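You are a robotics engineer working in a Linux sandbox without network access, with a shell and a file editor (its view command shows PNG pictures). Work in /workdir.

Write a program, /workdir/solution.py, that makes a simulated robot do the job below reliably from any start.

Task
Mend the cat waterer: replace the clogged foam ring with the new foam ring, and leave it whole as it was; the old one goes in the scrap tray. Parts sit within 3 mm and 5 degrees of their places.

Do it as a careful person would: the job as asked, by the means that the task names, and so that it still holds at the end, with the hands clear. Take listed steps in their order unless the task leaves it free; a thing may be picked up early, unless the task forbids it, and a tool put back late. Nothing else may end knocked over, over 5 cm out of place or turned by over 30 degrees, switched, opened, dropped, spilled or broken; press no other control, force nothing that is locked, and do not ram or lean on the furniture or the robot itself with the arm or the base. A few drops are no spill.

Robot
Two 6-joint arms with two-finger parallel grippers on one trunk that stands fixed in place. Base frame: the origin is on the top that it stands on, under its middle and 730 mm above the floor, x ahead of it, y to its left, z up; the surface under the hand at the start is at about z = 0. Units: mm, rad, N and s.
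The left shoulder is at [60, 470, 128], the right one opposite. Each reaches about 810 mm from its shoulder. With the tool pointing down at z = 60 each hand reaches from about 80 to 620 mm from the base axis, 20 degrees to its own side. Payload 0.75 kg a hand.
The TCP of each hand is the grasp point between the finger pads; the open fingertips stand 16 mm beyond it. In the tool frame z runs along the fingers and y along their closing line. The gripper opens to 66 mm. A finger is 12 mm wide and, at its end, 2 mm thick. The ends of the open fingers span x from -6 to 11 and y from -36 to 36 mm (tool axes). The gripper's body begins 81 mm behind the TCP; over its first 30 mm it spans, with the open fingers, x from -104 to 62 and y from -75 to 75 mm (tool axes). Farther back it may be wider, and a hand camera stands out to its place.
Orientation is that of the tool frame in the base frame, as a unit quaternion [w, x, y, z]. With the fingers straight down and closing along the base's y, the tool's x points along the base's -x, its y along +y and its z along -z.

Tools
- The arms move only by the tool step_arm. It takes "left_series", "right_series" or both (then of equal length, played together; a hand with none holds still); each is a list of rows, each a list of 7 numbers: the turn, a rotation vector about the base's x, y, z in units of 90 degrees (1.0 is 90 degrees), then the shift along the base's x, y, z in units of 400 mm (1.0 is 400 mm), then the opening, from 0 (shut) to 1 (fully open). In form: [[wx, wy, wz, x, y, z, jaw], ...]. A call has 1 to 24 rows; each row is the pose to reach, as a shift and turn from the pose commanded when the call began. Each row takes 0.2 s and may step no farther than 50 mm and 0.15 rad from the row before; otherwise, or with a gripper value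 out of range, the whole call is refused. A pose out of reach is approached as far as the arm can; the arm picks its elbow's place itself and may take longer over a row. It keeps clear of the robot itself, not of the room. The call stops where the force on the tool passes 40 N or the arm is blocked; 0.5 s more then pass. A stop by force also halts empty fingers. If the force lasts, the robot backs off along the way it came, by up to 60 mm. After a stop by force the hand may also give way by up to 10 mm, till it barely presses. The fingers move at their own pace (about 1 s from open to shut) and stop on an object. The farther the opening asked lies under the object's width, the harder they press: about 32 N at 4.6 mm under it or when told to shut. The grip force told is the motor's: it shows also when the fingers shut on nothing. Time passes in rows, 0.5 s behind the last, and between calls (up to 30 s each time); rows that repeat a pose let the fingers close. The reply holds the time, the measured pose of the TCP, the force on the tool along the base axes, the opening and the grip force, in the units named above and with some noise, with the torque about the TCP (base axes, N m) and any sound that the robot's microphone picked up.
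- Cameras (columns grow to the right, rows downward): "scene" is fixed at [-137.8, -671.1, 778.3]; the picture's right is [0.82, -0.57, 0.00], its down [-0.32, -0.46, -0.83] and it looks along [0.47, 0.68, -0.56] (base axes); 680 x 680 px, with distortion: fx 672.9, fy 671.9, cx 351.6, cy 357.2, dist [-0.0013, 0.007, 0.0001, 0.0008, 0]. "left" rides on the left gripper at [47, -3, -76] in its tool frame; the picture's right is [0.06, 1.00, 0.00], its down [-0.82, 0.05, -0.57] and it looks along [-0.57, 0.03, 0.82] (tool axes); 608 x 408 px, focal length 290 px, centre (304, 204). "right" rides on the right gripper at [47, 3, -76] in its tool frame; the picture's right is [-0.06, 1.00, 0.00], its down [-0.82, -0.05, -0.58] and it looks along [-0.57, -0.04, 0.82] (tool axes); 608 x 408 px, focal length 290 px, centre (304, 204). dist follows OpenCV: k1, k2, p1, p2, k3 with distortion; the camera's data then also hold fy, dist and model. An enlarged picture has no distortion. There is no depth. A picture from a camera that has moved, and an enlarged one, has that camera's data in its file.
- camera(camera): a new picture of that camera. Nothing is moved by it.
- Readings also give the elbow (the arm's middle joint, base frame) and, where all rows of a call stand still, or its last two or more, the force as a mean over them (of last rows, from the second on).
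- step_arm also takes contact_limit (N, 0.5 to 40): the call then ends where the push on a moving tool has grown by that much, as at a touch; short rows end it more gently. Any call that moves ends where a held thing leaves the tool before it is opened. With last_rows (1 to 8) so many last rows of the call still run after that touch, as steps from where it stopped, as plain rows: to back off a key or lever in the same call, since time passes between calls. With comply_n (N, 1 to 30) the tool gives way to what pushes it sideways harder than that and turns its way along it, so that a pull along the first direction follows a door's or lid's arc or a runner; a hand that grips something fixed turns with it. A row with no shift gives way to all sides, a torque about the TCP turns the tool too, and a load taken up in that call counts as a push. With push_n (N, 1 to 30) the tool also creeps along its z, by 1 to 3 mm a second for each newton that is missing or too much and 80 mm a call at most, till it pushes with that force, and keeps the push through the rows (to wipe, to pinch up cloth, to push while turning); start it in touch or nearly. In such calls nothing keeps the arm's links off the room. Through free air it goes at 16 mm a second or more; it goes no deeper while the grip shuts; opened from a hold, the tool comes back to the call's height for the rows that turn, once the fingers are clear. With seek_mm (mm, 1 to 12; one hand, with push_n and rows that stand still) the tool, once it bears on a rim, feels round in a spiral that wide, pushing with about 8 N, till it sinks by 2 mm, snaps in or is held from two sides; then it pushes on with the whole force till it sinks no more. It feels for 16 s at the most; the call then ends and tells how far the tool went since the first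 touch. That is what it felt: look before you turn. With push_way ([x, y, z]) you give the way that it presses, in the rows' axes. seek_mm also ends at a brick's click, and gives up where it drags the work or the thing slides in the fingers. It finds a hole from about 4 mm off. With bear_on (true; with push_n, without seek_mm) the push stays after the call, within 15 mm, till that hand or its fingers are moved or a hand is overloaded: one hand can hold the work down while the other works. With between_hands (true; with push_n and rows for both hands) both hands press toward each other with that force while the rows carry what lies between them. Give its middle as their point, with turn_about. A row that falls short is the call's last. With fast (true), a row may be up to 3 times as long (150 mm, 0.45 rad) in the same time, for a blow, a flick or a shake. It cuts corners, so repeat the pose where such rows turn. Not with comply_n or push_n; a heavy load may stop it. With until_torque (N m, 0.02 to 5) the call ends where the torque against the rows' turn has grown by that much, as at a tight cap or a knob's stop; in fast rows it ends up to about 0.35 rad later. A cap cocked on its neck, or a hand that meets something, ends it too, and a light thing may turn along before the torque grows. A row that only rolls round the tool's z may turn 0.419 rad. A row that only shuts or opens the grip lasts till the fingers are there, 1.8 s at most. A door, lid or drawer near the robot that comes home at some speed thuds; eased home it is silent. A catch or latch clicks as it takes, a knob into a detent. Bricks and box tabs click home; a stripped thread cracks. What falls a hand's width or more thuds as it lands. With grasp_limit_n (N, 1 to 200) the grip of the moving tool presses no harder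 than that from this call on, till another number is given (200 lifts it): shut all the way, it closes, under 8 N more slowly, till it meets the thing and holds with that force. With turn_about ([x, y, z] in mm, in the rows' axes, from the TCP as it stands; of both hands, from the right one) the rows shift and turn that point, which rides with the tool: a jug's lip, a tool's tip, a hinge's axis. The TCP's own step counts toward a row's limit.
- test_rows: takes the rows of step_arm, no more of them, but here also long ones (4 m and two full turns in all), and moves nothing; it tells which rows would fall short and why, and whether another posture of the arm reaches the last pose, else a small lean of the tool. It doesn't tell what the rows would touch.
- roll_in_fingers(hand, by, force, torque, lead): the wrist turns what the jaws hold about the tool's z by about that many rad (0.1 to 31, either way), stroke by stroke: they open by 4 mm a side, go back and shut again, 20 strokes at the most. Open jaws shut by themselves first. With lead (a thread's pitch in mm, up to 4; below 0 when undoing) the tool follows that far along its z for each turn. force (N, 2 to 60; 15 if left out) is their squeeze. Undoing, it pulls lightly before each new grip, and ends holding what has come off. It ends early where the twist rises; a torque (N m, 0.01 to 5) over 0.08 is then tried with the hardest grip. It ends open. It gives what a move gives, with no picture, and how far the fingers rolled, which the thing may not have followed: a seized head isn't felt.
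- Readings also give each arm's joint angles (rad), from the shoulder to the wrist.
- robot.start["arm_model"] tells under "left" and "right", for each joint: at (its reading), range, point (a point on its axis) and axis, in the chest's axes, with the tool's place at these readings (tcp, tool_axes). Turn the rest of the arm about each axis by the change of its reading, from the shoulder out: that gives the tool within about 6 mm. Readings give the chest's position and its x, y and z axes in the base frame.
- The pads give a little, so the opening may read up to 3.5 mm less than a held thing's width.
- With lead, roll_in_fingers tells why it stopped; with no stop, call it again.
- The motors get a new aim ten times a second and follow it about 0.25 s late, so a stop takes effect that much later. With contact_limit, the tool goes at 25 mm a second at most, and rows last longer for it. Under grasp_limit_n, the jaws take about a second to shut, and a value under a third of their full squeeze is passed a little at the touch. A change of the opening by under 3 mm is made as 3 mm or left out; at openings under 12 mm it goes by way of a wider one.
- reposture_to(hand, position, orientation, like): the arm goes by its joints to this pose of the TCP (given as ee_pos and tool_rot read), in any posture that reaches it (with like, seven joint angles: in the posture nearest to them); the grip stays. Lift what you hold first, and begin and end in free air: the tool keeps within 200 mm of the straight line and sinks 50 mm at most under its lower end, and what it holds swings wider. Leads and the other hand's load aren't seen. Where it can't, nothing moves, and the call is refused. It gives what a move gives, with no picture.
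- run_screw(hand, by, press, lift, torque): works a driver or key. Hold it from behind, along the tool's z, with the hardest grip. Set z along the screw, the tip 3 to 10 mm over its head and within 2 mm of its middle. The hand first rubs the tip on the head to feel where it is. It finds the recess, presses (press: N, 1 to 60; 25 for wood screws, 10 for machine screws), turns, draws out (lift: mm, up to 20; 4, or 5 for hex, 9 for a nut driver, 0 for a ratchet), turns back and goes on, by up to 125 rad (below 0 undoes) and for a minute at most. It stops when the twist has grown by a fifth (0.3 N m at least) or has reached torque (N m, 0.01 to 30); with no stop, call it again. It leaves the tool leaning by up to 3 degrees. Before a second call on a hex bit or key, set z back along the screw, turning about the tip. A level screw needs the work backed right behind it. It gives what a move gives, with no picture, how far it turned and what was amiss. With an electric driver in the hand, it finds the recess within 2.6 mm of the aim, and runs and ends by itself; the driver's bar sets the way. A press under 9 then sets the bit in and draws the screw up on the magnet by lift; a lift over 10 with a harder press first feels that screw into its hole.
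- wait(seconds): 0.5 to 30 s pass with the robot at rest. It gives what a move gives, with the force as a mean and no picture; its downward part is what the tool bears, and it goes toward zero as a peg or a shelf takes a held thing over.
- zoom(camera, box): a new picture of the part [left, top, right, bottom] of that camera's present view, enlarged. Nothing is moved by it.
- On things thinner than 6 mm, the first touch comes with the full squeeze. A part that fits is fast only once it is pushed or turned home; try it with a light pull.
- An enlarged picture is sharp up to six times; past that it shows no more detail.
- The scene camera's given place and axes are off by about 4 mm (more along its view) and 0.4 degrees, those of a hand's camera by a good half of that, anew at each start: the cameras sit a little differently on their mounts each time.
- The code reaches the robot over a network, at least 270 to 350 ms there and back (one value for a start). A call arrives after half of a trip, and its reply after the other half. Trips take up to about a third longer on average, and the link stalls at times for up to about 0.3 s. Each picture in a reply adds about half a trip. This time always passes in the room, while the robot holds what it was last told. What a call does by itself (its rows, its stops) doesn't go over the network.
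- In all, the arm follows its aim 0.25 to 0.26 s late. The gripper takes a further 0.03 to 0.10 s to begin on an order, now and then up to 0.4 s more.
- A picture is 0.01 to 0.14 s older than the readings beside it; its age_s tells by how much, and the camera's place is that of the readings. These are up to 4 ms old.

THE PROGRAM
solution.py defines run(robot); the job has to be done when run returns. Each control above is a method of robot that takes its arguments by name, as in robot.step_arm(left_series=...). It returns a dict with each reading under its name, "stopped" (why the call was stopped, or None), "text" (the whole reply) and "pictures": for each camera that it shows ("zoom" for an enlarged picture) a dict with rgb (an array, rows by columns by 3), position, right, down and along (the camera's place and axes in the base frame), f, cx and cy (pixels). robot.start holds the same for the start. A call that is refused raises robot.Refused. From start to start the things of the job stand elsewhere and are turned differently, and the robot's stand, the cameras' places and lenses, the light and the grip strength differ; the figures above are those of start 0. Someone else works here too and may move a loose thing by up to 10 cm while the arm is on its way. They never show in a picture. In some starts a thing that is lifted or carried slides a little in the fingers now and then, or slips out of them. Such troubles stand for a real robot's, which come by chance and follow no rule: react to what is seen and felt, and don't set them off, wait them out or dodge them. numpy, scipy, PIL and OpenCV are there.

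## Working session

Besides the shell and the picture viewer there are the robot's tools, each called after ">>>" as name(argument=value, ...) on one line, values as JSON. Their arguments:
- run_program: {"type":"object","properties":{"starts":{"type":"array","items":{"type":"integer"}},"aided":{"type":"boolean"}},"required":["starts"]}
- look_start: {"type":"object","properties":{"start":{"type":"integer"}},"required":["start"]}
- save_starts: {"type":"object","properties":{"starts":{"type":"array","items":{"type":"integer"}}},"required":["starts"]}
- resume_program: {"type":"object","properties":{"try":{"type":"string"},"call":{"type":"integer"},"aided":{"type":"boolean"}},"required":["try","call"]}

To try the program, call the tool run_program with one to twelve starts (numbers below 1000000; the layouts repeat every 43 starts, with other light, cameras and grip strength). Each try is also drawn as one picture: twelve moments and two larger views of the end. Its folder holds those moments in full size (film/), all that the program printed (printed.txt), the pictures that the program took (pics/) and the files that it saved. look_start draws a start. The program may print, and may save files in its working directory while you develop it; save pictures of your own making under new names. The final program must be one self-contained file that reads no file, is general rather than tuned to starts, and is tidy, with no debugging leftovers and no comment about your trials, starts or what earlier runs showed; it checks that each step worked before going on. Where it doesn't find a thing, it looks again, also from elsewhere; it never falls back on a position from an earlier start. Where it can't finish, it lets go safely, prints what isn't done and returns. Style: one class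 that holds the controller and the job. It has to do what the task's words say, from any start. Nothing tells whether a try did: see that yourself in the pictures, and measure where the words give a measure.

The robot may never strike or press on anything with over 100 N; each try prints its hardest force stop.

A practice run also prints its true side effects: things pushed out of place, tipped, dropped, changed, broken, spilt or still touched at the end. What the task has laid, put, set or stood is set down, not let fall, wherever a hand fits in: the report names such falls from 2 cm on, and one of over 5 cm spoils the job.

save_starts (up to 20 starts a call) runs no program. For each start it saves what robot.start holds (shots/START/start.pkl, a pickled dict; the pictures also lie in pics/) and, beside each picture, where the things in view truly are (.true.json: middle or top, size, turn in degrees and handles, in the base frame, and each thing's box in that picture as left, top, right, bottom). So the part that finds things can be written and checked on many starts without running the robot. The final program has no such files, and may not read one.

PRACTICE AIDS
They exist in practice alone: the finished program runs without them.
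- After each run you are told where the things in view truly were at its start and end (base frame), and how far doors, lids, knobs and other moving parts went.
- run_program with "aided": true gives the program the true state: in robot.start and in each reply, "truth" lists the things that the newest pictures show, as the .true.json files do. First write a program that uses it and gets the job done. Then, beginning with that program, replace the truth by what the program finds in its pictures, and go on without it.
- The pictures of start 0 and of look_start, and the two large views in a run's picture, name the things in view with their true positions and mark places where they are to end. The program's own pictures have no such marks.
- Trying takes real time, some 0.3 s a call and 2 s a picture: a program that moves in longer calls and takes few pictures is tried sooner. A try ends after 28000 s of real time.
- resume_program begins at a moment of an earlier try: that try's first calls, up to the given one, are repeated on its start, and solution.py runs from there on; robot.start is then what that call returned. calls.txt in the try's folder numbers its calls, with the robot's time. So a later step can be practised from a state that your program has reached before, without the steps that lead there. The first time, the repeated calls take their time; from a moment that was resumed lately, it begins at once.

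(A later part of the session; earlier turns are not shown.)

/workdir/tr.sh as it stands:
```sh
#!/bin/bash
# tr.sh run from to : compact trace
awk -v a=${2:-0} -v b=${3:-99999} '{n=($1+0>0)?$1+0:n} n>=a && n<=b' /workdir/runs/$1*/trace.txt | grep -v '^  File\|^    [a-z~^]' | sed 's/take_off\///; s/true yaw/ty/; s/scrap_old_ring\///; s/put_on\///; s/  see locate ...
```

>>> resume_program(try="056_start93", call=210, aided=true)

```text
start 93: the program ran to its end; ended at 682 s after 77 calls; force stops 0; side effects: none; picture: runs/058_start93/film.png
truly, at the start (base frame, mm): new foam ring middle [245.0, -12.0, 25.0], turned -108.0 degrees; filter tray middle [360.0, 150.0, 77.0], turned -90.0 degrees; steel top middle [360.0, 150.0, 91.0], turned -90.0 degrees; flower spout middle [360.0, 150.0, 131.0], turned -90.0 degrees; scrap top [310.0, 420.0, 13.0], turned -90.0 degrees; red shorts middle [304.0, -429.0, 34.0], its own corners (two of the hem, then the upper outer ends) [[258.0, -419.0, 1.0], [267.0, -548.0, 1.0], [371.0, -547.0, 5.0], [397.0, -399.0, 2.0]], the middle of its top edge [324.0, -505.0, 1.0], 18% lying open; scrap tray middle [310.0, 420.0, 22.0], turned -90.0 degrees; address label middle [240.0, 660.0, 77.0], turned -90.0 degrees; label feeder middle [266.0, 660.0, 40.0], turned -90.0 degrees; waterer basin middle [360.0, 150.0, 44.0], turned -90.0 degrees; grey project board middle [360.0, 150.0, 5.0], turned -90.0 degrees; toy fish middle [97.0, 615.0, 13.0], turned -5.0 degrees
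truly, at the end (base frame, mm): new foam ring middle [360.0, 151.0, 31.0], turned -105.0 degrees; filter tray middle [227.0, 282.0, 27.0], turned -88.0 degrees; carbon filter middle [102.0, 172.0, 14.0], turned -90.0 degrees; steel top middle [457.0, 319.0, 27.0], turned -90.0 degrees; cordless pump middle [360.0, 150.0, 38.0], turned -90.0 degrees; riser tube middle [64.0, 48.0, 16.0], turned -100.0 degrees; flower spout middle [443.0, 475.0, 23.0], turned -89.0 degrees; clogged foam ring middle [311.0, 419.0, 29.0], turned 108.0 degrees; scrap top [310.0, 420.0, 13.0], turned -90.0 degrees; red shorts middle [304.0, -429.0, 34.0], its own corners (two of the hem, then the upper outer ends) [[258.0, -419.0, 1.0], [267.0, -548.0, 1.0], [371.0, -547.0, 5.0], [397.0, -399.0, 2.0]], the middle of its top edge [324.0, -505.0, 1.0], 18% lying open; waterer basin middle [360.0, 150.0, 44.0], turned -90.0 degrees; grey project board middle [360.0, 150.0, 5.0], turned -90.0 degrees
The riser tube has fallen over.
The left hand fell short of its aim.
The riser tube has fallen over.
The left hand fell short of its aim.
The riser tube has fallen over.
The left hand fell short of its aim.
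The riser tube has fallen over.
The left hand fell short of its aim.
The riser tube has fallen over.
The left hand fell short of its aim.
The riser tube has fallen over.
The left hand fell short of its aim.
Stopped, since a step failed again and again. Not done: put on the riser tube; put on the filter tray; put on the carbon filter; put on the steel top; put on the flower spout; take the hands clear.
calls 287 time 681.5
```

>>> resume_program(try="056_start96", call=267, aided=true)

```text
start 96: the program ran to its end; ended at 4546 s after 1105 calls; force stops 0; side effects: none; picture: runs/059_start96/film.png
truly, at the start (base frame, mm): new foam ring middle [248.0, -3.0, 25.0], turned 36.0 degrees; filter tray middle [360.0, 200.0, 77.0], turned -90.0 degrees; carbon filter middle [360.0, 200.0, 77.0], turned -90.0 degrees; steel top middle [360.0, 200.0, 91.0], turned -90.0 degrees; riser tube middle [360.0, 200.0, 90.0], turned -90.0 degrees; flower spout middle [360.0, 200.0, 131.0], turned -90.0 degrees; scrap top [310.0, 470.0, 13.0], turned -90.0 degrees; scrap tray middle [310.0, 470.0, 22.0], turned -90.0 degrees; red shorts middle [304.0, -379.0, 34.0], its own corners (two of the hem, then the upper outer ends) [[258.0, -369.0, 1.0], [267.0, -498.0, 1.0], [371.0, -497.0, 5.0], [397.0, -349.0, 2.0]], the middle of its top edge [324.0, -455.0, 1.0], 18% lying open; waterer basin middle [360.0, 200.0, 44.0], turned -90.0 degrees; grey project board middle [360.0, 200.0, 5.0], turned -90.0 degrees; address label middle [240.0, 710.0, 77.0], turned -90.0 degrees; label feeder middle [266.0, 710.0, 40.0], turned -90.0 degrees; toy fish middle [97.0, 665.0, 13.0], turned -5.0 degrees; cat waterer leaflet middle [657.0, 200.0, 133.0],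 turned -90.0 degrees
truly, at the end (base frame, mm): new foam ring middle [248.0, -3.0, 25.0], turned 36.0 degrees; filter tray middle [227.0, 326.0, 27.0], turned -90.0 degrees; carbon filter middle [102.0, 221.0, 14.0], turned -90.0 degrees; steel top middle [454.0, 371.0, 27.0], turned 158.0 degrees; cordless pump middle [363.0, 198.0, 38.0], turned -90.0 degrees; riser tube middle [386.0, 37.0, 25.0], turned 128.0 degrees; flower spout middle [115.0, 82.0, 14.0], turned -91.0 degrees; clogged foam ring middle [362.0, 198.0, 31.0], turned -91.0 degrees; scrap top [310.0, 470.0, 13.0], turned -90.0 degrees; waterer basin middle [360.0, 200.0, 44.0], turned -90.0 degrees; grey project board middle [360.0, 200.0, 5.0], turned -90.0 degrees; cat waterer leaflet middle [657.0, 200.0, 133.0], turned -90.0 degrees; red shorts middle [304.0, -379.0, 34.0], its own corners (two of the hem, then the upper outer ends) [[258.0, -369.0, 1.0], [267.0, -498.0, 1.0], [371.0, -497.0, 5.0], [397.0, -349.0, 2.0]], the middle of its top edge [324.0, -455.0, 1.0], 18% lying open
The riser tube has fallen over.
The riser tube has fallen over.
The riser tube has fallen over.
The riser tube has fallen over.
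The riser tube has fallen over.
The riser tube has fallen over.
The riser tube does not stand within reach.
The riser tube has fallen over.
The riser tube has fallen over.
The riser tube has fallen over.
The riser tube has fallen over.
The riser tube has fallen over.
The riser tube has fallen over.
The riser tube does not stand within reach.
The riser tube has fallen over.
The riser tube has fallen over.
The riser tube has fallen over.
The riser tube has fallen over.
The riser tube has fallen over.
The riser tube has fallen over.
The riser tube does not stand within reach.
The riser tube has fallen over.
The riser tube has fallen over.
The riser tube has fallen over.
The riser tube has fallen over.
The riser tube has fallen over.
The riser tube has fallen over.
The riser tube does not stand within reach.
The riser tube has fallen over.
The riser tube has fallen over.
The riser tube has fallen over.
The riser tube has fallen over.
The riser tube has fallen over.
The riser tube has fallen over.
The riser tube does not stand within reach.
The riser tube has fallen over.
The riser tube has fallen over.
The riser tube has fallen over.
The riser tube has fallen over.
The riser tube has fallen over.
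The riser tube has fallen over.
The riser tube does not stand within reach.
Stopped, since a step failed again and again. Not done: take off the riser tube; put the clogged foam ring in the scrap tray; see that the pump sits; put on the new foam ring; put on the riser tube; put on the filter tray; put on the carbon filter; put on the steel top; put on the flower spout; take the hands clear.
calls 1372 time 4545.5
```

```bash
cd /workdir && ls && wc -l src/*.py && ./tr.sh 059_start96 268 330 | cut -c1-220
```

```text
__pycache__
an.py
arm.py
b1.py
b2.py
b3.py
b4.py
b5.py
ba.py
ba2.py
ba3.py
ba4.py
bm.py
bs.py
build.sh
cache
cb.py
chk.py
devlib.py
devlib2.py
dj.py
dr.py
dr2.py
e1.py
e2.py
e3.py
ed.py
ev.py
exp.py
explib.py
f1.py
f2.py
f3.py
fa1.py
fa2.py
fa3.py
fa4.py
fa5.py
fa6.py
fa7.py
final.py
fl1.py
fl2.py
fr.py
g1.py
g2.py
geo.py
hd.py
k1.py
lib.py
m.png
mont.py
o.png
o1.py
o2.py
o3.py
pi.py
pics
pj.py
plans.txt
po.py
qs.py
rf.py
rg.py
rp.py
rt.py
runs
shots
sim0.py
sl.py
solution.py
src
src_026
src_027
src_029
src_030
src_031
src_034
src_035
src_041
src_042
src_045
src_051
src_053
src_055
st.sh
start0
summ.py
t83.py
t96.py
t_anch.py
t_anch2.py
t_anch3.py
t_anch4.py
t_cam.py
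t_disc.py
t_fall.py
t_mv.py
t_pump.py
t_pump2.py
t_pump3.py
t_scene.py
t_spot.py
t_tip.py
tail1.py
tail2.py
tail3.py
tr.sh
vis.py
vw.py
x1.py
   74 src/a_base.py
  141 src/b_parts.py
  277 src/c_vision.py
  125 src/d_arm.py
  760 src/e_job.py
  157 src/z_dev.py
 1534 total
268 L take/find/travel [320. 97.7 161.9] F [1.64, -2.52, 0.94] gap 65.9 0.0 
269 see riser tube [345.3 84.4 -29.8] [0.1 0. 1.8] q 0.15 err [11.4 57.3 25.7] ty 27.0 tilt 102
269 see riser tube [340.6 84.8 -24.5] [-0.3 0.6 1.8] q 0.19 err [7.5 58.2 31. ] ty 27.0 tilt 102
269 see riser tube [373.1 184.5 -29.2] [-0. -0.1 1.8] q 0.30 err [39. 157.5 26.3] ty 27.0 tilt 102
269 see riser tube [372.6 182.3 -21.6] [-0.3 -2.9 1.7] q 0.38 err [34.6 155.7 33.8] ty 27.0 tilt 102
270 L take/find/travel [290.2 92.1 256.2] F [0.11, 0.02, -1.92] gap 65.9 0.0 
271 see riser tube [347.4 83.5 -30.3] [0.5 -0. 1.8] q 0.15 err [13.3 55.8 25.2] ty 27.0 tilt 102
271 see riser tube [346.9 86. -32.7] [2.2 -0.3 1.9] q 0.22 err [12.5 55.9 22.7] ty 27.0 tilt 102
271 see riser tube [381.3 219.4 -29.3] [0. 0. 1.8] q 0.46 err [47.3 192.4 26.2] ty 27.0 tilt 102
271 see riser tube [379.6 217.9 -27.2] [-1. 1.2 1.8] q 0.51 err [47.3 192.2 28.3] ty 27.0 tilt 102
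272 L take/find/travel [292.6 179.5 234. ] F [2.74, -3.15, 1.19] gap 65.9 0.0 
273 see riser tube [348. 113.6 -30.2] [0.2 0. 1.9] q 0.16 err [14. 86.4 25.3] ty 27.0 tilt 102
273 see riser tube [338.2 85.7 -30.5] [-2.5 2.6 1.9] q 0.21 err [7.8 62.1 24.9] ty 27.0 tilt 102
273 see riser tube [378.4 205.2 -28.7] [0.1 -0.2 1.7] q 0.21 err [44.1 178.1 26.8] ty 27.0 tilt 102
273 see riser tube [317. 48.3 -26.8] [-1.8 0.2 1.7] q 0.21 err [-16.7 23.9 28.7] ty 27.0 tilt 102
274 L take/find/travel [290.2 18.7 217.9] F [-2.17, 4.15, -1.72] gap 65.9 0.1 
275 see riser tube [371.4 106. -30.8] [0.3 0.1 1.8] q 0.14 err [37.5 78.6 24.7] ty 27.0 tilt 102
275 see riser tube [370.5 107.5 -32.1] [0.5 1.4 1.8] q 0.17 err [38.4 79.7 23.4] ty 27.0 tilt 102
275 see riser tube [261.6 -12.2 -29.6] [0. -0.1 1.8] q 0.35 err [-72.6 -39.3 25.9] ty 27.0 tilt 102
275 see riser tube [384.7 201.5 -49.2] [0.5 4.7 1.8] q 0.30 err [57.3 173.7 6. ] ty 27.0 tilt 102
276 L take/find/travel [193.1 93. 277.4] F [1.42, -4.21, 2.35] gap 65.9 0.1 
277 see riser tube [366.6 111.1 -29.6] [0.2 0.1 1.8] q 0.17 err [32.8 83.9 25.9] ty 27.0 tilt 102
277 see riser tube [360.3 113.5 -28.3] [1.5 4. 1.6] q 0.17 err [31.9 84.3 27. ] ty 27.0 tilt 102
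277 see riser tube [260.5 -6.9 -30.4] [-0. 0.1 1.8] q 0.26 err [-73.4 -33.9 25.1] ty 27.0 tilt 102
277 see riser tube [256.2 -16. -22.5] [-10.7 3.2 1.5] q 0.35 err [-73.3 -28.1 31.5] ty 27.0 tilt 102
277 locate_fallen riser tube [(array([341.3, 27.6, 21. ]), 103), (array([571.1, 142.3, 51.3]), 39)] ([334.0, 27.0, 25.0], 102)
278 L take/find/sight_fallen/travel [314.9 7.7 78.9] F [0.6, -1.08, 1.25] gap 65.9 0.0 
279 see riser tube [349.7 106.7 38.7] [55.8 -6.2 -18.3] q 0.70 err [7.1 1.3 -2.5] ty 27.0 tilt 102
!! The riser tube has fallen over.
280 L take/stand_up/grasp/close_on/travel [337.8 -3.5 57.3] F [0.42, -1.5, 1.26] gap 65.9 0.1 
281 see riser tube [349. 106.3 45.1] [55.3 -5.6 -17.6] q 0.79 err [7.2 1.5 0.8] ty 27.0 tilt 102
282 L take/stand_up/grasp/close_on/travel [339.1 0.2 64.3] F [3.4, -5.4, -0.38] gap 65.9 0.1 
283 see riser tube [348.5 105.6 46.7] [55.1 -5.5 -30.4] q 0.79 err [6.8 1.2 1. ] ty 27.0 tilt 102
284 L take/stand_up/grasp/close_on/settle [336. -1.8 49.9] F [0.8, -0.75, 1.21] gap 36.0 0.1 
285 L take/stand_up/grasp/close_on/settle [338.3 -1.6 47.7] F [0.0, -0.46, 0.95] gap 36.0 0.1 
286 L take/stand_up/grasp/close_on/lower [338.1 1.3 26.9] F [-0.04, 0.06, 1.04] gap 36.0 0.0 
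287 L take/stand_up/grasp/close_on/settle [339. -1.6 29.4] F [-1.76, 3.38, -0.36] gap 36.0 0.2 
288 L take/stand_up/grasp/close_on/set_jaw [338.6 -1.8 29.4] F [-2.01, 3.49, -0.13] gap 14.4 33.1 
289 L take/stand_up/grasp/rise [337.2 -5.1 145.3] F [-3.8, 6.27, -2.19] gap 14.4 33.1 
291 L take/stand_up/set_down/travel [374.1 41.6 146.4] F [-0.21, 1.02, 0.82] gap 14.4 32.9 
292 see riser tube [303.5 38. 67. ] [-2.7 42.7 71.5] q 0.63 err [9.5 3.8 1.5] ty 29.0 tilt 47
293 L take/stand_up/set_down [372. 41.7 124.4] F [0.2, -0.85, 1.25] gap 14.4 33.4 
294 L take/stand_up/set_down/lower [374. 43.1 80.2] F [1.2, -1.8, 2.9] gap 14.4 32.9 row 17: touch
295 L take/stand_up/set_down/release/set_jaw [374.1 43.1 80.3] F [0.22, -0.74, 0.39] gap 36.4 0.1 
296 L take/stand_up/set_down/release/rise [371.8 44.7 125.7] F [0.13, 0.55, -1.8] gap 36.4 0.0 
297 L take/stand_up/set_down/find/travel [324.1 38.7 171.4] F [2.91, -4.63, 1.24] gap 65.9 0.1 
298 see riser tube [380.2 41.5 -32.3] [0.5 -0.2 69.3] q 0.23 err [-3.1 1.8 23.2] ty 127.0 tilt 102
298 see riser tube [385.6 39.6 -37.8] [-1.6 -1.2 70.2] q 0.29 err [1. 2.8 17.7] ty 127.0 tilt 102
298 see riser tube [276.3 -3.4 -31.2] [-0. 0.1 69.9] q 0.24 err [-106.6 -42.4 24.3] ty 127.0 tilt 102
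298 see riser tube [385.4 39.2 -40.7] [-2. 0.1 70. ] q 0.28 err [2.5 3. 14.8] ty 127.0 tilt 102
299 L take/stand_up/set_down/find/travel [294.1 41.4 248.8] F [-0.63, 1.55, -2.22] gap 65.9 0.0 
300 see riser tube [379.7 40.9 -30.9] [0. 0.1 69.7] q 0.27 err [-3.2 1.8 24.6] ty 127.0 tilt 102
300 see riser tube [376.1 37.5 -29.4] [-3.1 4. 70.4] q 0.35 err [-1.3 2.8 25.7] ty 127.0 tilt 102
300 see riser tube [387.1 41.4 -32.1] [-0. -0.1 70.1] q 0.28 err [3.9 2.5 23.4] ty 127.0 tilt 102
300 see riser tube [393.1 40.5 -42.1] [-1.1 -0.9 69.9] q 0.33 err [8.8 3. 13.4] ty 127.0 tilt 102
301 L take/stand_up/set_down/find/travel [293.6 122.8 228.7] F [2.73, -3.99, 1.75] gap 65.9 0.1 
302 see riser tube [346.3 35.3 -32.3] [-0.3 0.2 69.9] q 0.17 err [-36.4 -3.4 23.2] ty 127.0 tilt 102
302 see riser tube [348. 32.9 -38.2] [-0. 0.5 69.9] q 0.20 err [-34.3 -6. 17.3] ty 127.0 tilt 102
302 see riser tube [257.7 -12.3 -30.9] [-0. -0. 69.9] q 0.43 err [-125.3 -51.3 24.6] ty 127.0 tilt 102
302 see riser tube [258.7 -11.8 -27.8] [-1.1 -1.1 69.9] q 0.45 err [-125.9 -49.2 27.7] ty 127.0 tilt 102
303 L take/stand_up/set_down/find/travel [269.8 4.2 218.6] F [-2.43, 4.98, -2.31] gap 65.9 0.0 
304 see riser tube [376.5 54.6 -30.9] [0.1 0. 69.9] q 0.13 err [-6.5 15.5 24.6] ty 127.0 tilt 102
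304 see riser tube [376.9 20. -36.8] [-2.8 -1.7 69.8] q 0.18 err [-8.4 -15. 18.6] ty 127.0 tilt 102
304 see riser tube [349.1 161.7 -31.6] [0.1 -0. 69.9] q 0.17 err [-34. 122.6 23.9] ty 127.0 tilt 102
304 see riser tube [258.7 -0.6 -27.4] [2.2 1.7 69.9] q 0.21 err [-121.9 -42.7 28. ] ty 127.0 tilt 102
305 L take/stand_up/set_down/find/travel [193. 39.7 272.8] F [1.98, -5.47, 2.47] gap 65.9 0.0 
306 see riser tube [369.5 40.7 -32.5] [-0.4 -0.1 70. ] q 0.33 err [-13.7 2.3 23. ] ty 127.0 tilt 102
306 see riser tube [374.9 35.3 -40.2] [-4.1 0. 69.9] q 0.39 err [-8.1 2. 15.1] ty 127.0 tilt 102
306 see riser tube [369.5 40.7 -32.5] [-0.4 -0.1 69.9] q 0.33 err [-13.7 2.3 23. ] ty 127.0 tilt 102
306 see riser tube [377.8 186.1 -32. ] [1.1 1.2 69.9] q 0.46 err [-3.5 145.5 23.5] ty 127.0 tilt 102
306 locate_fallen riser tube [(array([392.8, 42. , 21.8]), 103), (array([572.1, 187.1, 51.9]), 40), (array([579.3, 141.7, 46. ]), 40)] ([383.0, 39.0, 25.0], 102)
307 L take/stand_up/set_down/find/sight_fallen/travel [397.1 49.9 82.2] F [0.82, -1.01, 1.16] gap 65.9 0.1 
308 see riser tube [313.1 37.1 46. ] [-4. 55.6 23.8] q 0.65 err [8.2 3.6 2.1] ty 127.0 tilt 102
309 L take/find/travel [377.9 41.8 95.4] F [2.67, -3.81, 0.52] gap 65.9 0.1 
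310 see riser tube [313.6 36.4 41.5] [-4.1 56.1 12.2] q 0.68 err [9.4 3.2 1.1] ty 127.0 tilt 102
!! The riser tube has fallen over.
311 L take/stand_up/grasp/close_on/travel [419.6 44.4 81.1] F [0.74, -0.95, 1.33] gap 65.9 0.1 
312 see riser tube [310.4 36. 45.6] [-4.1 55.8 1.8] q 0.77 err [5.8 2.9 3.5] ty 127.0 tilt 102
313 L take/stand_up/grasp/close_on/travel [420. 44.1 67.8] F [-0.45, 0.68, 1.09] gap 65.9 0.1 
314 see riser tube [310.9 35.9 44.3] [-4.1 55.9 3.8] q 0.78 err [6.4 2.7 2.5] ty 127.0 tilt 102
315 L take/stand_up/grasp/close_on/settle [418.2 45.4 48.9] F [0.92, -1.41, 1.35] gap 36.0 0.2 
316 L take/stand_up/grasp/close_on/settle [418.3 45.5 49.8] F [-4.27, 5.11, -0.66] gap 36.0 0.1 
317 L take/stand_up/grasp/close_on/settle [419.6 43.6 50.2] F [-4.32, 5.37, -0.74] gap 36.0 0.0 
318 L take/stand_up/grasp/close_on/lower [418.9 43.7 32.1] F [1.34, -1.56, 1.64] gap 36.0 0.1 
319 L take/stand_up/grasp/close_on/set_jaw [419. 43.6 32. ] F [1.18, -1.38, 3.07] gap 14.4 33.0 
320 L take/stand_up/grasp/rise [419.3 47.8 146.4] F [-4.94, 5.67, -2.17] gap 14.4 33.3 
321 L take/stand_up/set_down/travel [372. 41. 148.2] F [0.01, 0.67, 0.65] gap 14.4 33.2 
322 see riser tube [305.2 38.2 67.1] [-2. 41.8 2.9] q 0.63 err [8.9 3.9 0. ] ty 30.0 tilt 47
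323 L take/stand_up/set_down [368.9 40.4 126. ] F [0.7, -0.71, 1.13] gap 14.4 32.8 
324 L take/stand_up/set_down/lower [369.2 40.9 80.6] F [0.9, 0.3, 3.4] gap 14.4 33.2 row 17: touch
325 L take/stand_up/set_down/release/set_jaw [367.4 41.4 79. ] F [0.34, 0.33, 0.18] gap 36.4 0.0 
326 L take/stand_up/set_down/release/rise [365.3 43.5 126. ] F [-0.05, 0.32, -2.03] gap 36.4 0.1 
327 L take/stand_up/set_down/find/travel [321.7 37.2 169.6] F [2.74, -4.8, 1.12] gap 65.9 0.2 
328 see riser tube [380. 41.7 -33.9] [0.5 -0.1 4.6] q 0.22 err [-3.2 2. 21.6] ty 128.0 tilt 102
328 see riser tube [386.6 39.9 -39.5] [-1.5 -1.6 4.2] q 0.29 err [1.4 3. 16. ] ty 128.0 tilt 102
328 see riser tube [380.1 41.5 -32.3] [-0.3 0. 4.3] q 0.25 err [-2.8 2.8 23.2] ty 128.0 tilt 102
328 see riser tube [386.5 39.6 -43.3] [-1.7 0.1 4.5] q 0.29 err [3.6 3.1 12.1] ty 128.0 tilt 102
329 L take/stand_up/set_down/find/travel [290.9 39.5 244. ] F [-0.16, -0.13, -1.53] gap 65.9 0.0 
330 see riser tube [383.4 41.6 -32. ] [-0.2 0. 4.4] q 0.31 err [0.4 2.9 23.5] ty 128.0 tilt 102
330 see riser tube [379.6 40.5 -38.9] [-1.1 4. 4.4] q 0.33 err [2.2 3.1 16.4] ty 128.0 tilt 102
330 see riser tube [383.5 41.6 -32.2] [-0.2 0. 4.3] q 0.30 err [0.6 2.9 23.3] ty 128.0 tilt 102
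330 see riser tube [379.5 40.6 -38.9] [-1.1 4. 4.5] q 0.33 err [2.2 3.1 16.3] ty 128.0 tilt 102
```

```bash
cd /workdir && cat src/e_job.py
```

```text
# ---------------------------------------------------------------- the controller and the job

BOARD = 9.0                                             # height of the project board's top
REACH = 525.0                                           # how far from its shoulder a hand works with the fingers down
UPRIGHT = 14 * DEG                                      # a part that leans more has fallen over
MOST_LEAN = 55 * DEG                                    # a hand that leans more comes too near the bench
POST = 25.0                                             # radius of the robot's post, which stands at the origin
LIGHT, FIRM = 1, 200                                    # limits of the grip on foam and on the other parts, N
GOOD = 0.40                                             # a fit counts if the picture bears out this share of it
SURE = 0.55                                             # the same, for a part that is not where it should be
LEVEL = [9, 9, 3, 0.7 * DEG, 0.7 * DEG, 8 * DEG]        # how far off the pose of a standing thing may be
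ROUGHLY = [9, 9, 12, 2.8 * DEG, 2.8 * DEG, 8 * DEG]     # the same, seen from an arm that isn't calibrated
TIPPED = [9, 9, 12, 5 * DEG, 5 * DEG, 8 * DEG]          # that of a thing that rests on an edge
FALLEN = [9, 9, 9, 12 * DEG, 12 * DEG, 12 * DEG]        # that of a thing that has fallen over
NEARLY = [2, 2, 2, DEG, DEG, 2 * DEG]                   # that of a thing found in other views
IN_HAND = [6, 2, 5, 1.5 * DEG, 4 * DEG, 8 * DEG]        # and that of a thing between the fingers
FLOOR_X, FLOOR_Y = np.arange(0, 560, 5.0), np.arange(-200, 700, 5.0)


class WatererRepair:
    """Controls both arms and mends the waterer. A try at one step that has to be begun anew raises
    InterruptedError; what ends the job raises RuntimeError."""

    def __init__(self, robot):
        self.robot, self.sounds = robot, ""
        self.left, self.right = self.arms = [make_arm(name, robot.start) for name in ("left", "right")]
        self.read(robot.start)
        for arm in self.arms:
            arm.aim, arm.rest = arm.q, arm.pose
        self.parts = list(make_parts())
        self.basin, self.pump, self.old_ring, self.new_ring = self.parts[:4]
        self.riser, self.tray, self.carbon, self.lid, self.flower = self.parts[4:]
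        self.stack = [part for part in self.parts if part is not self.new_ring]
        self.push_fits = [self.pump, self.riser, self.flower]
        self.scrap = self.clutter = self.bearing = None
        self.retrying, self.failed_grips = False, []

    # ------------------------------------------------------------ moving

    def read(self, reply):
        self.sounds += "".join(told for told in reply.get("text", "").splitlines() if told.startswith("heard"))
        for arm in self.arms if "left_ee_pos" in reply else ():
            arm.q = solve(arm, told_pose(reply, arm.name), np.array(reply[arm.name + "_joint angles"])[JOINTS])
            arm.pose = forward(arm, arm.q + arm.skew)[0]
            arm.gap, arm.force = reply[arm.name + "_finger_gap"], np.array(reply[arm.name + "_force"])

    def send(self, arm, aims, **options):
        """Plays joint aims as rows of step_arm, and lets the arm come to rest. Tells why it was stopped, if it was."""
        queue = [arm.aim]
        for aim in aims + aims[-1:] * 2:
            step = between(forward(arm, queue[-1])[0], forward(arm, aim)[0])
            queue += list(np.linspace(queue[-1], aim, int(max(norm(step[:3]) / 45, norm(step[3:]) / 0.13)) + 2)[1:])
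        for first in range(0, len(queue) - 1, 24):
            chunk = queue[first:first + 25]
            poses = [forward(arm, aim)[0] for aim in chunk]
            steps = [between(poses[0], pose) for pose in poses[1:]]
            rows = [np.r_[step[3:] / (np.pi / 2), step[:3] / 400, arm.jaw].tolist() for step in steps]
            reply = self.robot.step_arm(**{arm.name + "_series": rows}, **options)
            self.read(reply)
            stopped, short = reply["stopped"], "out of reach" in reply["text"]
            arm.aim = arm.q if stopped or short else chunk[-1]
            for other in self.arms:
                if f"({other.name} hand)" in (stopped or ""):
                    other.aim = other.q
            if short:
                raise InterruptedError(f"The {arm.name} hand fell short of its aim")
            if stopped:
                break
        if arm.holds and "left the tool" in (stopped or ""):
            self.read(self.robot.wait(seconds=1.5))     # if it has, the fingers shut
        if arm.holds and arm.gap < arm.gripped - (14 if arm.holds.soft else 7):
            self.note_slip(arm)
        return stopped

    def note_slip(self, arm):
        """Takes it that what the hand held stands below it, in the waterer or on the bench."""
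        part, arm.holds = arm.holds, None
        part.pose = stood(part, arm.pose @ arm.held, BOARD)
        if norm(between(part.pose, self.basin.pose)[:2]) < 20:
            part.pose = self.basin.pose
            self.stack += [part] * (part not in self.stack)
        raise InterruptedError(f"The {part.name} slipped from the fingers")

    def move(self, arm, *goals, step=30, **options):
        """Leads the tool straight through these poses, step mm a row. Tells why it was stopped, if it was."""
        poses = [arm.pose]
        for goal in goals:
            start, way = poses[-1], between(poses[-1], goal)
            count = int(np.ceil(max(norm(way[:3]) / step, norm(way[3:]) / 0.09) - 1e-6))
            poses += [moved(start, way[:3] * i / count, way[3:] * i / count) for i in range(1, count + 1)]
        before, (aims, way) = arm.q, plan(arm, poses[1:] or poses)
        stopped = self.send(arm, aims, **options)
        if not stopped:
            anchor(arm, before, way)
        return stopped

    def travel(self, arm, goal, level=BOARD + 180, step=30):
        """Takes the tool to a pose: up to a safe level, across and down. A wide turn goes by the wrist's middle."""
        way, route = between(arm.pose, goal), []
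        if norm(way[:2]) > 20 or norm(way[3:]) > 30 * DEG:
            route = [within_reach(arm, at_height(pose, max(level, pose[2, 3]))) for pose in (arm.pose, goal)]
        if route and (norm(way[3:]) > 100 * DEG or abs(roll(arm, goal) - roll(arm, arm.pose)) > np.pi):
            middle = (route[0] + route[1])[:3, 3] / 2
            route.insert(1, hand_pose(middle, outward(arm, middle)))
        if self.move(arm, *route, goal, step=step):
            raise InterruptedError(f"The {arm.name} hand met something on its way")

    def rise(self, arm, level, pose=None):
        """Raises the tool to a level, over this pose or else over the one that it has."""
        pose = arm.pose if pose is None else pose
        self.move(arm, within_reach(arm, at_height(pose, max(level, pose[2, 3]))), step=10)

    def settle(self, arm, goal, within=1.0, **options):
        for _ in range(4):
            miss = between(arm.pose, goal)
            if norm(miss[:2]) < within and abs(miss[2]) < 3 * within and norm(miss[3:]) < within * DEG:
                return
            self.move(arm, goal, step=8, **options)

    def lower(self, arm, goal, beyond, limit=6, slack=2.0):
        """Lowers the tool to a pose, or a little beyond, till it touches. Gives the height left above the pose."""
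        for _ in range(4):
            before = arm.pose[2, 3]
            stopped = self.move(arm, moved(goal, (0, 0, -beyond)), step=3.5, contact_limit=limit)
            if arm.pose[2, 3] < goal[2, 3] + slack or stopped and arm.pose[2, 3] > before - 1:
                break
        return arm.pose[2, 3] - goal[2, 3]

    def load(self, arm, rest, force):
        """Bends the soft arm from the joint angles rest so that the tool pulls up, or presses down, with this force."""
        bend, band = forward(arm, rest)[1][2] * force / STIFFNESS, play(arm, rest)
        return self.send(arm, list(np.linspace(arm.aim, rest + bend + np.clip(3 * bend, -band, band), 5)[1:]))

    def bear(self, arm, force):
        """Shifts the aim till a tool that is held fast reads this downward push, and none to the side."""
        for _ in range(3):
            excess = arm.force - [0, 0, force]
            if norm(excess) > 4:
                self.send(arm, [arm.aim + 0.6 * (excess @ forward(arm, arm.q)[1][:3]) / STIFFNESS])

    def set_jaw(self, arm, gap, **options):
        arm.jaw = min(1.0, gap / 66)
        self.send(arm, [arm.aim], **options)

    # ------------------------------------------------------------ seeing

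    def picture(self, camera):
        reply = self.robot.camera(camera=camera)
        self.read(reply)
        return make_view(reply["pictures"][camera])

    def look(self, arm, masked=True):
        """A view from a hand's camera, in true base axes and with the fingers masked."""
        view = self.picture(arm.name)
        arm.q = solve(arm, view.pose @ inv(arm.camera), arm.q)      # the arm settles a little after its last reading
        arm.pose = forward(arm, arm.q + arm.skew)[0]
        view.pose = arm.pose @ frame(arm.mount) @ arm.camera
        for side in (-1, 1) if masked else ():
            hull = cv2.convexHull(project(view, placed(arm.pose, finger(side, arm.gap, 75))).round().astype(np.int32))
            cv2.fillConvexPoly(view.free, hull, 0)
            cv2.polylines(view.free, [hull], True, 0, 8)
        return view

    def align_camera(self, arm):
        """Works out from the fingertips in its picture where the camera sits on its mount."""
        view = self.look(arm, masked=False)
        seen, quality = locate(view, fingertips(arm.gap), arm.pose, 8, [4, 4, 9, 1e-4, 1e-4, 1e-4])
        if quality > GOOD:
            arm.mount = arm.mount + between(seen, arm.pose)[:3] @ arm.pose[:3, :3]
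        return quality > GOOD

    def beside(self, part, reach=np.inf):
        """The solids and poses of the other parts within reach of one."""
        return [(other.solids, other.pose) for other in self.parts if other is not part and other.pose is not None
                and norm(other.pose[:2, 3] - part.pose[:2, 3]) < reach]

    def note_waterer(self, pose):
        for part in self.stack:
            part.pose = pose

    def sight_waterer(self, view, reach):
        """Finds the waterer in a view, within reach of where it was, and notes its pose. Tells whether it was there."""
        core = [member for member in self.stack if member in (self.basin, self.pump, self.riser)]
        shape = joined(self.stack if len(core) > 1 else core)       # without the pump, a ring may stand anywhere
        whole, quality = locate(view, shape, frame(self.basin.pose[:3, 3]), reach, LEVEL)
        if self.riser not in self.stack:                            # a pump that was torn loose may be off its place
            core = [self.basin]
        spread = [2, 2, 0.3, 0.1 * DEG, 0.1 * DEG, 0.1 * DEG] if self.lid in self.stack else LEVEL
        others = [(member.solids, whole) for member in self.stack if member not in core]
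        pose, alone = refine([view], joined(core), whole, spread, others, (4, 3, 2, 1.5))
        found = quality > GOOD or alone > GOOD and len(core) == 1
        if found:
            self.note_waterer(whole)
            self.basin.pose = pose
        return found

    def sight(self, view, part, reach):
        """Finds a part in a view, within reach of where it was, and notes its pose. Tells whether it was there."""
        guess, least = part.pose, GOOD if reach < 50 or part in self.stack else SURE
        if part in self.stack and self.sight_waterer(view, reach):
            if part is self.basin:
                return True
            guess, reach = frame(part.pose[:3, 3]), 40 if self.stack == [self.basin, part] else 3
        elif part in self.stack:        # what lies under it may be askew
            reach, least = 15, SURE
        pose, quality = locate_loose(view, part, guess, reach, LEVEL if tilt(guess) < UPRIGHT else FALLEN,
                                     self.beside(part, 60))
        covered = part not in self.stack and shown(view, part, pose, self.beside(part)) < 0.4 * shown(view, part, pose)
        if quality <= least or covered:
            return False
        part.pose = pose
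        return True

    def sight_fallen(self, arm, views, part):
        """Searches these views for a part that has fallen on the bench, or on or into the waterer, and takes a closer
        look where it seems to be. Tells whether it was there."""
        if part is self.basin or part in self.stack[:-1]:
            return False
        place, centre = placed(part.pose, np.array([0, 0, part.grip])), self.basin.pose[:3, 3]
        places = [(np.r_[place[:2], BOARD - 3], 225)]
        if norm((place - centre)[:2]) < 160:
            floors = (70,) if self.tray in self.stack and part is not self.tray else (6, 35, 65)
            places += [(centre + [0, 0, floor], 80) for floor in floors]
        before = part.pose, self.stack
        self.stack = [other for other in self.stack if other is not part]
        for pose in locate_fallen(views, part, places, [other for other in self.parts if other is not part]):
            part.pose = pose
            self.travel(arm, self.above(part, 70, 20, arm=arm))
            if self.sight(self.look(arm), part, 15):
                return True
        part.pose, self.stack = before
        return False

    def clearance(self, pose, gap, but):
        """How near the hand at this pose comes to the scrap tray and to all parts but one."""
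        points, least = placed(pose, hand_points(gap)), np.inf
        for solids, place in self.beside(but) + [([(0, 75, 0, 5)], self.scrap)] * (self.scrap is not None):
            x, y, z = placed(inv(place), points).T
            for r0, r1, z0, z1 in solids:
                least = min(least, np.max([r0 - np.hypot(x, y), np.hypot(x, y) - r1, z - z1, z0 - 20 - z], 0).min())
        return least

    def roomiest(self, arm, poses, part):
        """Of these poses of the hand at a part, the first that has room enough and has not failed, or else the best."""
        def merit(pose):
            to_post = norm(placed(pose, hand_points(66))[:, :2], axis=1).min() - POST
            room = round(min(12, to_post, self.clearance(pose, part.opening, part)))
            failures = sum(norm(between(pose, grip) / [9, 9, 9, 0.2, 0.2, 0.2]) < 1 for grip in self.failed_grips)
            return attains(arm, pose), room - 15 * failures
        return max(poses, key=merit)

    def above(self, part, rise, back=0.0, aside=0.0, arm=None):
        """A pose of the tool over the grip on a part, from which its camera sees the part. It looks along x, or from
        the side of its shoulder where the robot's post is in the way."""
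        arm, grip = arm or self.left, placed(part.pose, np.array([0, 0, part.grip]))
        ahead = outward(arm, grip) if grip[0] - back < 80 and abs(grip[1]) < 160 else 0.0
        pos = placed(frame(grip, (0, 0, ahead)), np.array([-back, aside, rise]))
< truncated lines 258-449 >
...t if arm.holds is self.riser else 0

    def note_pump(self):
        """From now on, takes the riser tube and the pump on it as one part."""
        both = joined([self.pump, self.riser])
        vars(self.riser).update(edges=both.edges, solids=both.solids, walls=both.walls, foot=self.pump.foot)
        self.stack.remove(self.pump)
        self.parts.remove(self.pump)

    def clear_level(self, arm):
        """The height of the tool at which what it holds passes over everything."""
        hangs = arm.pose[2, 3] - lowest(arm.holds, arm.pose @ arm.held) + self.unseen(arm) / 2
        return BOARD + (136 if self.riser in self.stack else 100) + hangs

    def close_on(self, arm, part):
        """Looks at a part again from right above, and shuts the fingers on it. Gives the pose of the grip."""
        for _ in range(3):
            before, grip = part.pose, self.grip_on(arm, part)
            hover = at_height(grip, self.above(part, 45)[2, 3])
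            self.travel(arm, hover, max(arm.pose[2, 3], hover[2, 3]))
            if not self.sight(self.look(arm), part, 15):
                raise InterruptedError(f"The {part.name} is no longer where it was")
            if norm(between(before, part.pose)[:3]) < 5:
                break
        goal, arm.jaw = self.grip_on(arm, part), part.opening / 66
        self.settle(arm, at_height(goal, hover[2, 3] - 16), 1.5)
        if self.lower(arm, goal, 0, limit=8) > 3:
            raise InterruptedError(f"The fingers met something on their way round the {part.name}")
        self.settle(arm, goal, 1.3)
        self.set_jaw(arm, 0, grasp_limit_n=LIGHT if part.soft else FIRM)
        if not -6 < part.width - arm.gap < (0.6 * part.width if part.soft or tilt(part.pose) > UPRIGHT else 6):
            raise InterruptedError(f"The grip on the {part.name} failed")
        arm.holds, arm.held, arm.gripped = part, inv(arm.pose) @ part.pose, arm.gap
        return goal

    def grasp(self, arm, part):
        """Grips a part that has just been found, and lifts it clear."""
        fast = part in self.stack and part in self.push_fits
        if fast:
            self.hold_down()
        try:
            goal = self.close_on(arm, part)
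        except InterruptedError:
            self.failed_grips.append(self.grip_on(arm, part))
            raise
        if fast:
            self.pull_loose(part)
        if part in self.stack:
            self.stack.remove(part)
            part.heading = heading(part.pose) - askew(part)
            if self.riser in self.stack and tilt(part.pose) > 4 * DEG:      # a cocked disc would drag the tube along
                goal = frame(self.basin.pose[:3, 3], (0, 0, part.heading)) @ inv(arm.held)
                goal = at_height(goal, arm.pose[2, 3] + 5)
                self.move(arm, goal, step=2, contact_limit=10)
        self.rise(arm, self.clear_level(arm), moved(goal, (0, 0, 25)))
        self.let_up()

    def stand_up(self, arm, part):
        """Takes a part that has fallen over and sets it down as nearly upright as the wrist can turn it."""
        self.grasp(arm, part)
        lean = np.arctan2(-arm.pose[2, 0], -arm.pose[2, 2])
        lean = min(MOST_LEAN, lean + tilt(part.pose))
        place = np.r_[self.free_spot(part, [self.left, arm])[:2, 3], BOARD]
        yaws = outward(arm, place) + np.radians([30, -30, 60, -60, 90, -90])
        hands = [resting(part, hand_pose(place, yaw, lean) @ arm.held, place) @ inv(arm.held) for yaw in yaws]
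        self.set_down(arm, self.roomiest(arm, hands, part) @ arm.held)

    def nearest(self, part, margin=0.0):
        """The left arm if it reaches a part with the fingers down and this margin, else the nearer one."""
        grip = part.pose @ frame((0, 0, part.grip))
        limit = max(REACH + 15, distance(self.right, grip))
        return self.left if distance(self.left, grip) + margin <= limit else self.right

    def take(self, part):
        """Finds a part, stands it up or brings it nearer if need be, and lifts it with the left hand."""
        for _ in range(6):
            arm = self.nearest(part)
            arm.jaw = 1.0
            self.make_way_for(arm)
            self.find(arm, part)
            if arm is not self.nearest(part, -10 if arm is self.left else 10):      # the two cameras differ a little
                continue
            if tilt(part.pose) > UPRIGHT:
                print(f"The {part.name} has fallen over.")
                self.stand_up(arm, part)
                continue
            self.grasp(arm, part)
            if arm is self.left and distance(arm, part.pose) <= REACH + 15:
                return
            self.put_aside(arm)
        raise InterruptedError(f"The {part.name} does not stand within reach")

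    def gauge(self, arm):
        """Measures how the part sits between the fingers."""
        shape = squashed(arm.holds, arm.gap, arm.held[1, :3]) if arm.holds.soft else arm.holds
        pose, quality = locate_loose(self.look(arm), shape, arm.pose @ arm.held, 8, IN_HAND)
        if quality > GOOD:
            arm.held = inv(arm.pose) @ pose
        return quality > GOOD

    def release(self, arm):
        """Opens the fingers and draws them straight up, clear of the part."""
        part, arm.holds = arm.holds, None
        part.pose = arm.pose @ arm.held
        self.set_jaw(arm, part.opening)
        self.rise(arm, self.above(part, 55)[2, 3])
        arm.jaw = 1.0

    def set_down(self, arm, spot):
        """Lowers the part in the hand to this pose till it touches, lets go, and looks where it has come to rest."""
        part, unseen = arm.holds, self.unseen(arm)
        self.travel(arm, moved(spot @ inv(arm.held), (0, 0, 30 + unseen)), self.clear_level(arm), step=25)
        self.gauge(arm)
        goal = spot @ inv(arm.held)
        self.move(arm, moved(goal, (0, 0, 9 + unseen)), step=5)
        left = self.lower(arm, goal, 7 if part.soft else 18, slack=4)      # a foam ring's touch is too soft to feel
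        if unseen and left > unseen - 16:
            self.note_pump()
        elif left > 12:
            self.clutter[np.abs(FLOOR_X - goal[0, 3]).argmin(), np.abs(FLOOR_Y - goal[1, 3]).argmin()] += 500
            raise InterruptedError(f"Something lies under the {part.name}")
        self.release(arm)
        if tilt(part.pose) > UPRIGHT:
            part.pose = stood(part, part.pose, lowest(part, part.pose))
        if tilt(spot) > DEG or not self.sight(self.look(arm), part, 15):
            self.find(arm, part)

    def stand_at(self, arm, spot):
        """Stands the part in the hand on a spot, turned as it is or as leaves the hand room."""
        turns = heading(arm.pose @ arm.held) + np.radians([0, 30, -30, 60, -60])
        hands = [spot @ frame(turn=(0, 0, turn)) @ inv(arm.held) for turn in turns]
        self.set_down(arm, self.roomiest(arm, hands, arm.holds) @ arm.held)

    def put_aside(self, arm):
        spot = self.free_spot(arm.holds, [self.left, arm])
        if tilt(arm.pose @ arm.held) < 2 * UPRIGHT:
            return self.stand_at(arm, spot)
        self.set_down(arm, resting(arm.holds, arm.pose @ arm.held, np.r_[spot[:2, 3], BOARD]))

    def push_home(self, most):
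        """Presses down harder and harder, till a snap is heard, the fingers slide or the push reaches most."""
        arm, rest, start = self.left, self.left.q, self.left.pose[2, 3]
        for force in range(5, 51, 5):
            if "snap" in self.sounds or arm.pose[2, 3] < start - 8 or arm.force[2] > most:
                break
            if self.load(arm, rest, -force):
                break
        self.bear(arm, 0)

    def press(self, part):
        """Presses a part onto its seat with the fingertips on its top."""
        arm = self.left
        top = frame((0, 0, part.top))
        off = between(self.basin.pose @ top, part.pose @ top)[:3] * [1, 1, 0]
        goal = moved(self.basin.pose @ top @ hand_pose((PAD, 0, 16)), off)
        arm.jaw = 0.0 if part in self.push_fits else (part.width - 10) / 66
        self.travel(arm, moved(goal, (0, 0, 35)))
        self.settle(arm, moved(goal, (0, 0, 25)), 1.5)
        self.lower(arm, goal, 4)
        if part in self.push_fits:
            self.push_home(31)
        self.move(arm, moved(goal, (0, 0, 40)), step=10)
        arm.jaw = 1.0

    def sits(self, part):
        """Looks whether a part of the waterer is in its place."""
        self.find(self.left, part)
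        middle = frame((0, 0, (part.foot + part.top) / 2))
        off = inv(self.basin.pose @ middle) @ part.pose @ middle
        return norm(off[:2, 3]) < 2.6 and off[2, 3] < 2.6 and tilt(off) < 3 * DEG

    def insert(self, seat):
        """Lowers the part in the hand onto its seat. Tells whether it got there without catching."""
        arm, part = self.left, self.left.holds
        entry = (122 if self.riser in self.stack else 51) + 7 - part.foot
        self.travel(arm, moved(seat @ inv(arm.held), (0, 0, entry + 8)), self.clear_level(arm), step=25)
        self.gauge(arm)
        goal = seat @ inv(arm.held)
        self.settle(arm, moved(goal, (0, 0, entry)), 0.7)
        self.sounds = ""
        if part in self.push_fits or part.soft:
            guided = self.pump in self.stack or self.riser in self.stack
            return self.lower(arm, goal, 6, slack=4) < 8 and (guided or norm(between(arm.pose, goal)[:2]) < 2.5)
        if self.lower(arm, moved(goal, (0, 0, 2)), 0) > 3:
            return False
        self.settle(arm, moved(goal, (0, 0, 0.5)), 0.6, contact_limit=10)      # pressed down, a loose disc would shift
        return True

    def put_in(self, part):
        """Puts the part in the hand in its place in the waterer, and checks that it sits there."""
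        seat = self.basin.pose @ frame(turn=(0, 0, (part.heading or 0) - heading(self.basin.pose)))
        if part in (self.carbon, self.lid):
            seat = moved(seat, between(seat, self.stack[-1].pose)[:3] * [0.3, 0.3, 0])
        if part is self.riser and self.pump not in self.stack:      # the pump has to pass through the ring
            seat = moved(seat, between(seat, self.new_ring.pose)[:3] * [1, 1, 0])
        if not any(self.insert(moved(seat, (x, y, 0))) for x, y in ((0, 0), (0, 0), (-1, 0.7), (0, -1.2), (1, 0.7))):
            raise InterruptedError(f"The {part.name} catches above its place")
        if part in self.push_fits:
            self.push_home(25)
        self.stack.append(part)
        self.release(self.left)
        for pressed in False, True:
            if self.sits(part) and (part not in self.push_fits or "snap" in self.sounds):
                return
            if not pressed:
                self.press(part)
        raise InterruptedError(f"The {part.name} is not in its place")

    # ------------------------------------------------------------ the job

    def take_off(self, part):
        if self.left.holds is None:
            self.take(part)
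        self.put_aside(self.left)

    def is_scrapped(self):
        return self.old_ring not in self.stack and norm(between(self.old_ring.pose, self.scrap)[:2]) < 30

    def scrap_old_ring(self):
        if self.left.holds:
            self.put_aside(self.left)
        self.find_scrap_tray()
        self.take(self.old_ring)
        self.stand_at(self.left, at_height(self.scrap, BOARD + 4 - self.old_ring.foot))
        self.find_scrap_tray()
        if not self.is_scrapped():
            raise InterruptedError("The clogged foam ring is not in the scrap tray")

    def put_on(self, part):
        for arm in self.arms:
            if arm.holds:
                self.put_aside(arm)
        if norm(between(part.pose, self.basin.pose)[:2]) < self.basin.room:
            self.take_off(part)
        if part in (self.pump, self.new_ring) or self.retrying:
            self.make_way_for(self.left)
            self.find(self.left, self.stack[-1])
        self.take(part)
        self.put_in(part)
        if abs(askew(part)) > 4.5 * DEG and not self.retrying:
            raise InterruptedError(f"The {part.name} has turned as it was let go")

    def seat_pump(self):
        """The pull on the riser tube can tear the pump loose too, with a third pop. It is then fitted anew."""
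        if self.pump in self.parts:
            if self.pump not in self.stack or self.sounds.count("pop") > 2 or not self.sits(self.pump):
                self.put_on(self.pump)

    def withdraw(self):
        """Opens the empty hands and raises both, so that a step can begin anew."""
        for arm in self.arms:
            if arm is self.right and self.bearing is not None:
                self.let_up()
            elif arm.holds:
                self.rise(arm, self.clear_level(arm))
            else:
                self.set_jaw(arm, arm.gap + 20)
                self.rise(arm, BOARD + 180)
                arm.jaw = 1.0

    def attempt(self, step, *parts):
        self.failed_grips = []
        for count in range(6):
            self.retrying = count > 0
            try:
                if self.retrying:
                    self.withdraw()
                return step(*parts)
            except (InterruptedError, self.robot.Refused) as trouble:
                print(f"{trouble}.")
        raise RuntimeError("a step failed again and again")

    def go_to_rest(self):
        for arm in self.arms:
            if arm.holds:
                self.put_aside(arm)
            self.travel(arm, arm.rest)

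    def give_up(self):
        """Lets go of what the hands hold, on a free spot or else right below them, and raises them."""
        for arm in self.arms:
            with contextlib.suppress(RuntimeError, InterruptedError, self.robot.Refused):
                self.withdraw()
                if arm.holds:
                    self.put_aside(arm)
            with contextlib.suppress(InterruptedError, self.robot.Refused):
                if arm.holds:
                    self.lower(arm, at_height(arm.pose, BOARD), 0)
                    self.release(arm)
        with contextlib.suppress(RuntimeError):
            self.attempt(self.go_to_rest)

    def mend(self):
        above_ring = self.parts[4:]
        steps = [("find the things", self.survey)]
        steps += [(f"take off the {part.name}", self.take_off, part) for part in reversed(above_ring)]
        steps += [("put the clogged foam ring in the scrap tray", self.scrap_old_ring)]
        steps += [("see that the pump sits", self.seat_pump)]
        steps += [(f"put on the {part.name}", self.put_on, part) for part in [self.new_ring] + above_ring]
        steps += [("take the hands clear", self.go_to_rest)]
        try:
            while steps:
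                self.attempt(*steps[0][1:])
                steps.pop(0)
            print("The waterer is mended.")
        except RuntimeError as reason:
            print(f"Stopped, since {reason}. Not done:", "; ".join(step[0] for step in steps) + ".")
            self.give_up()


def run(robot):
    WatererRepair(robot).mend()
```

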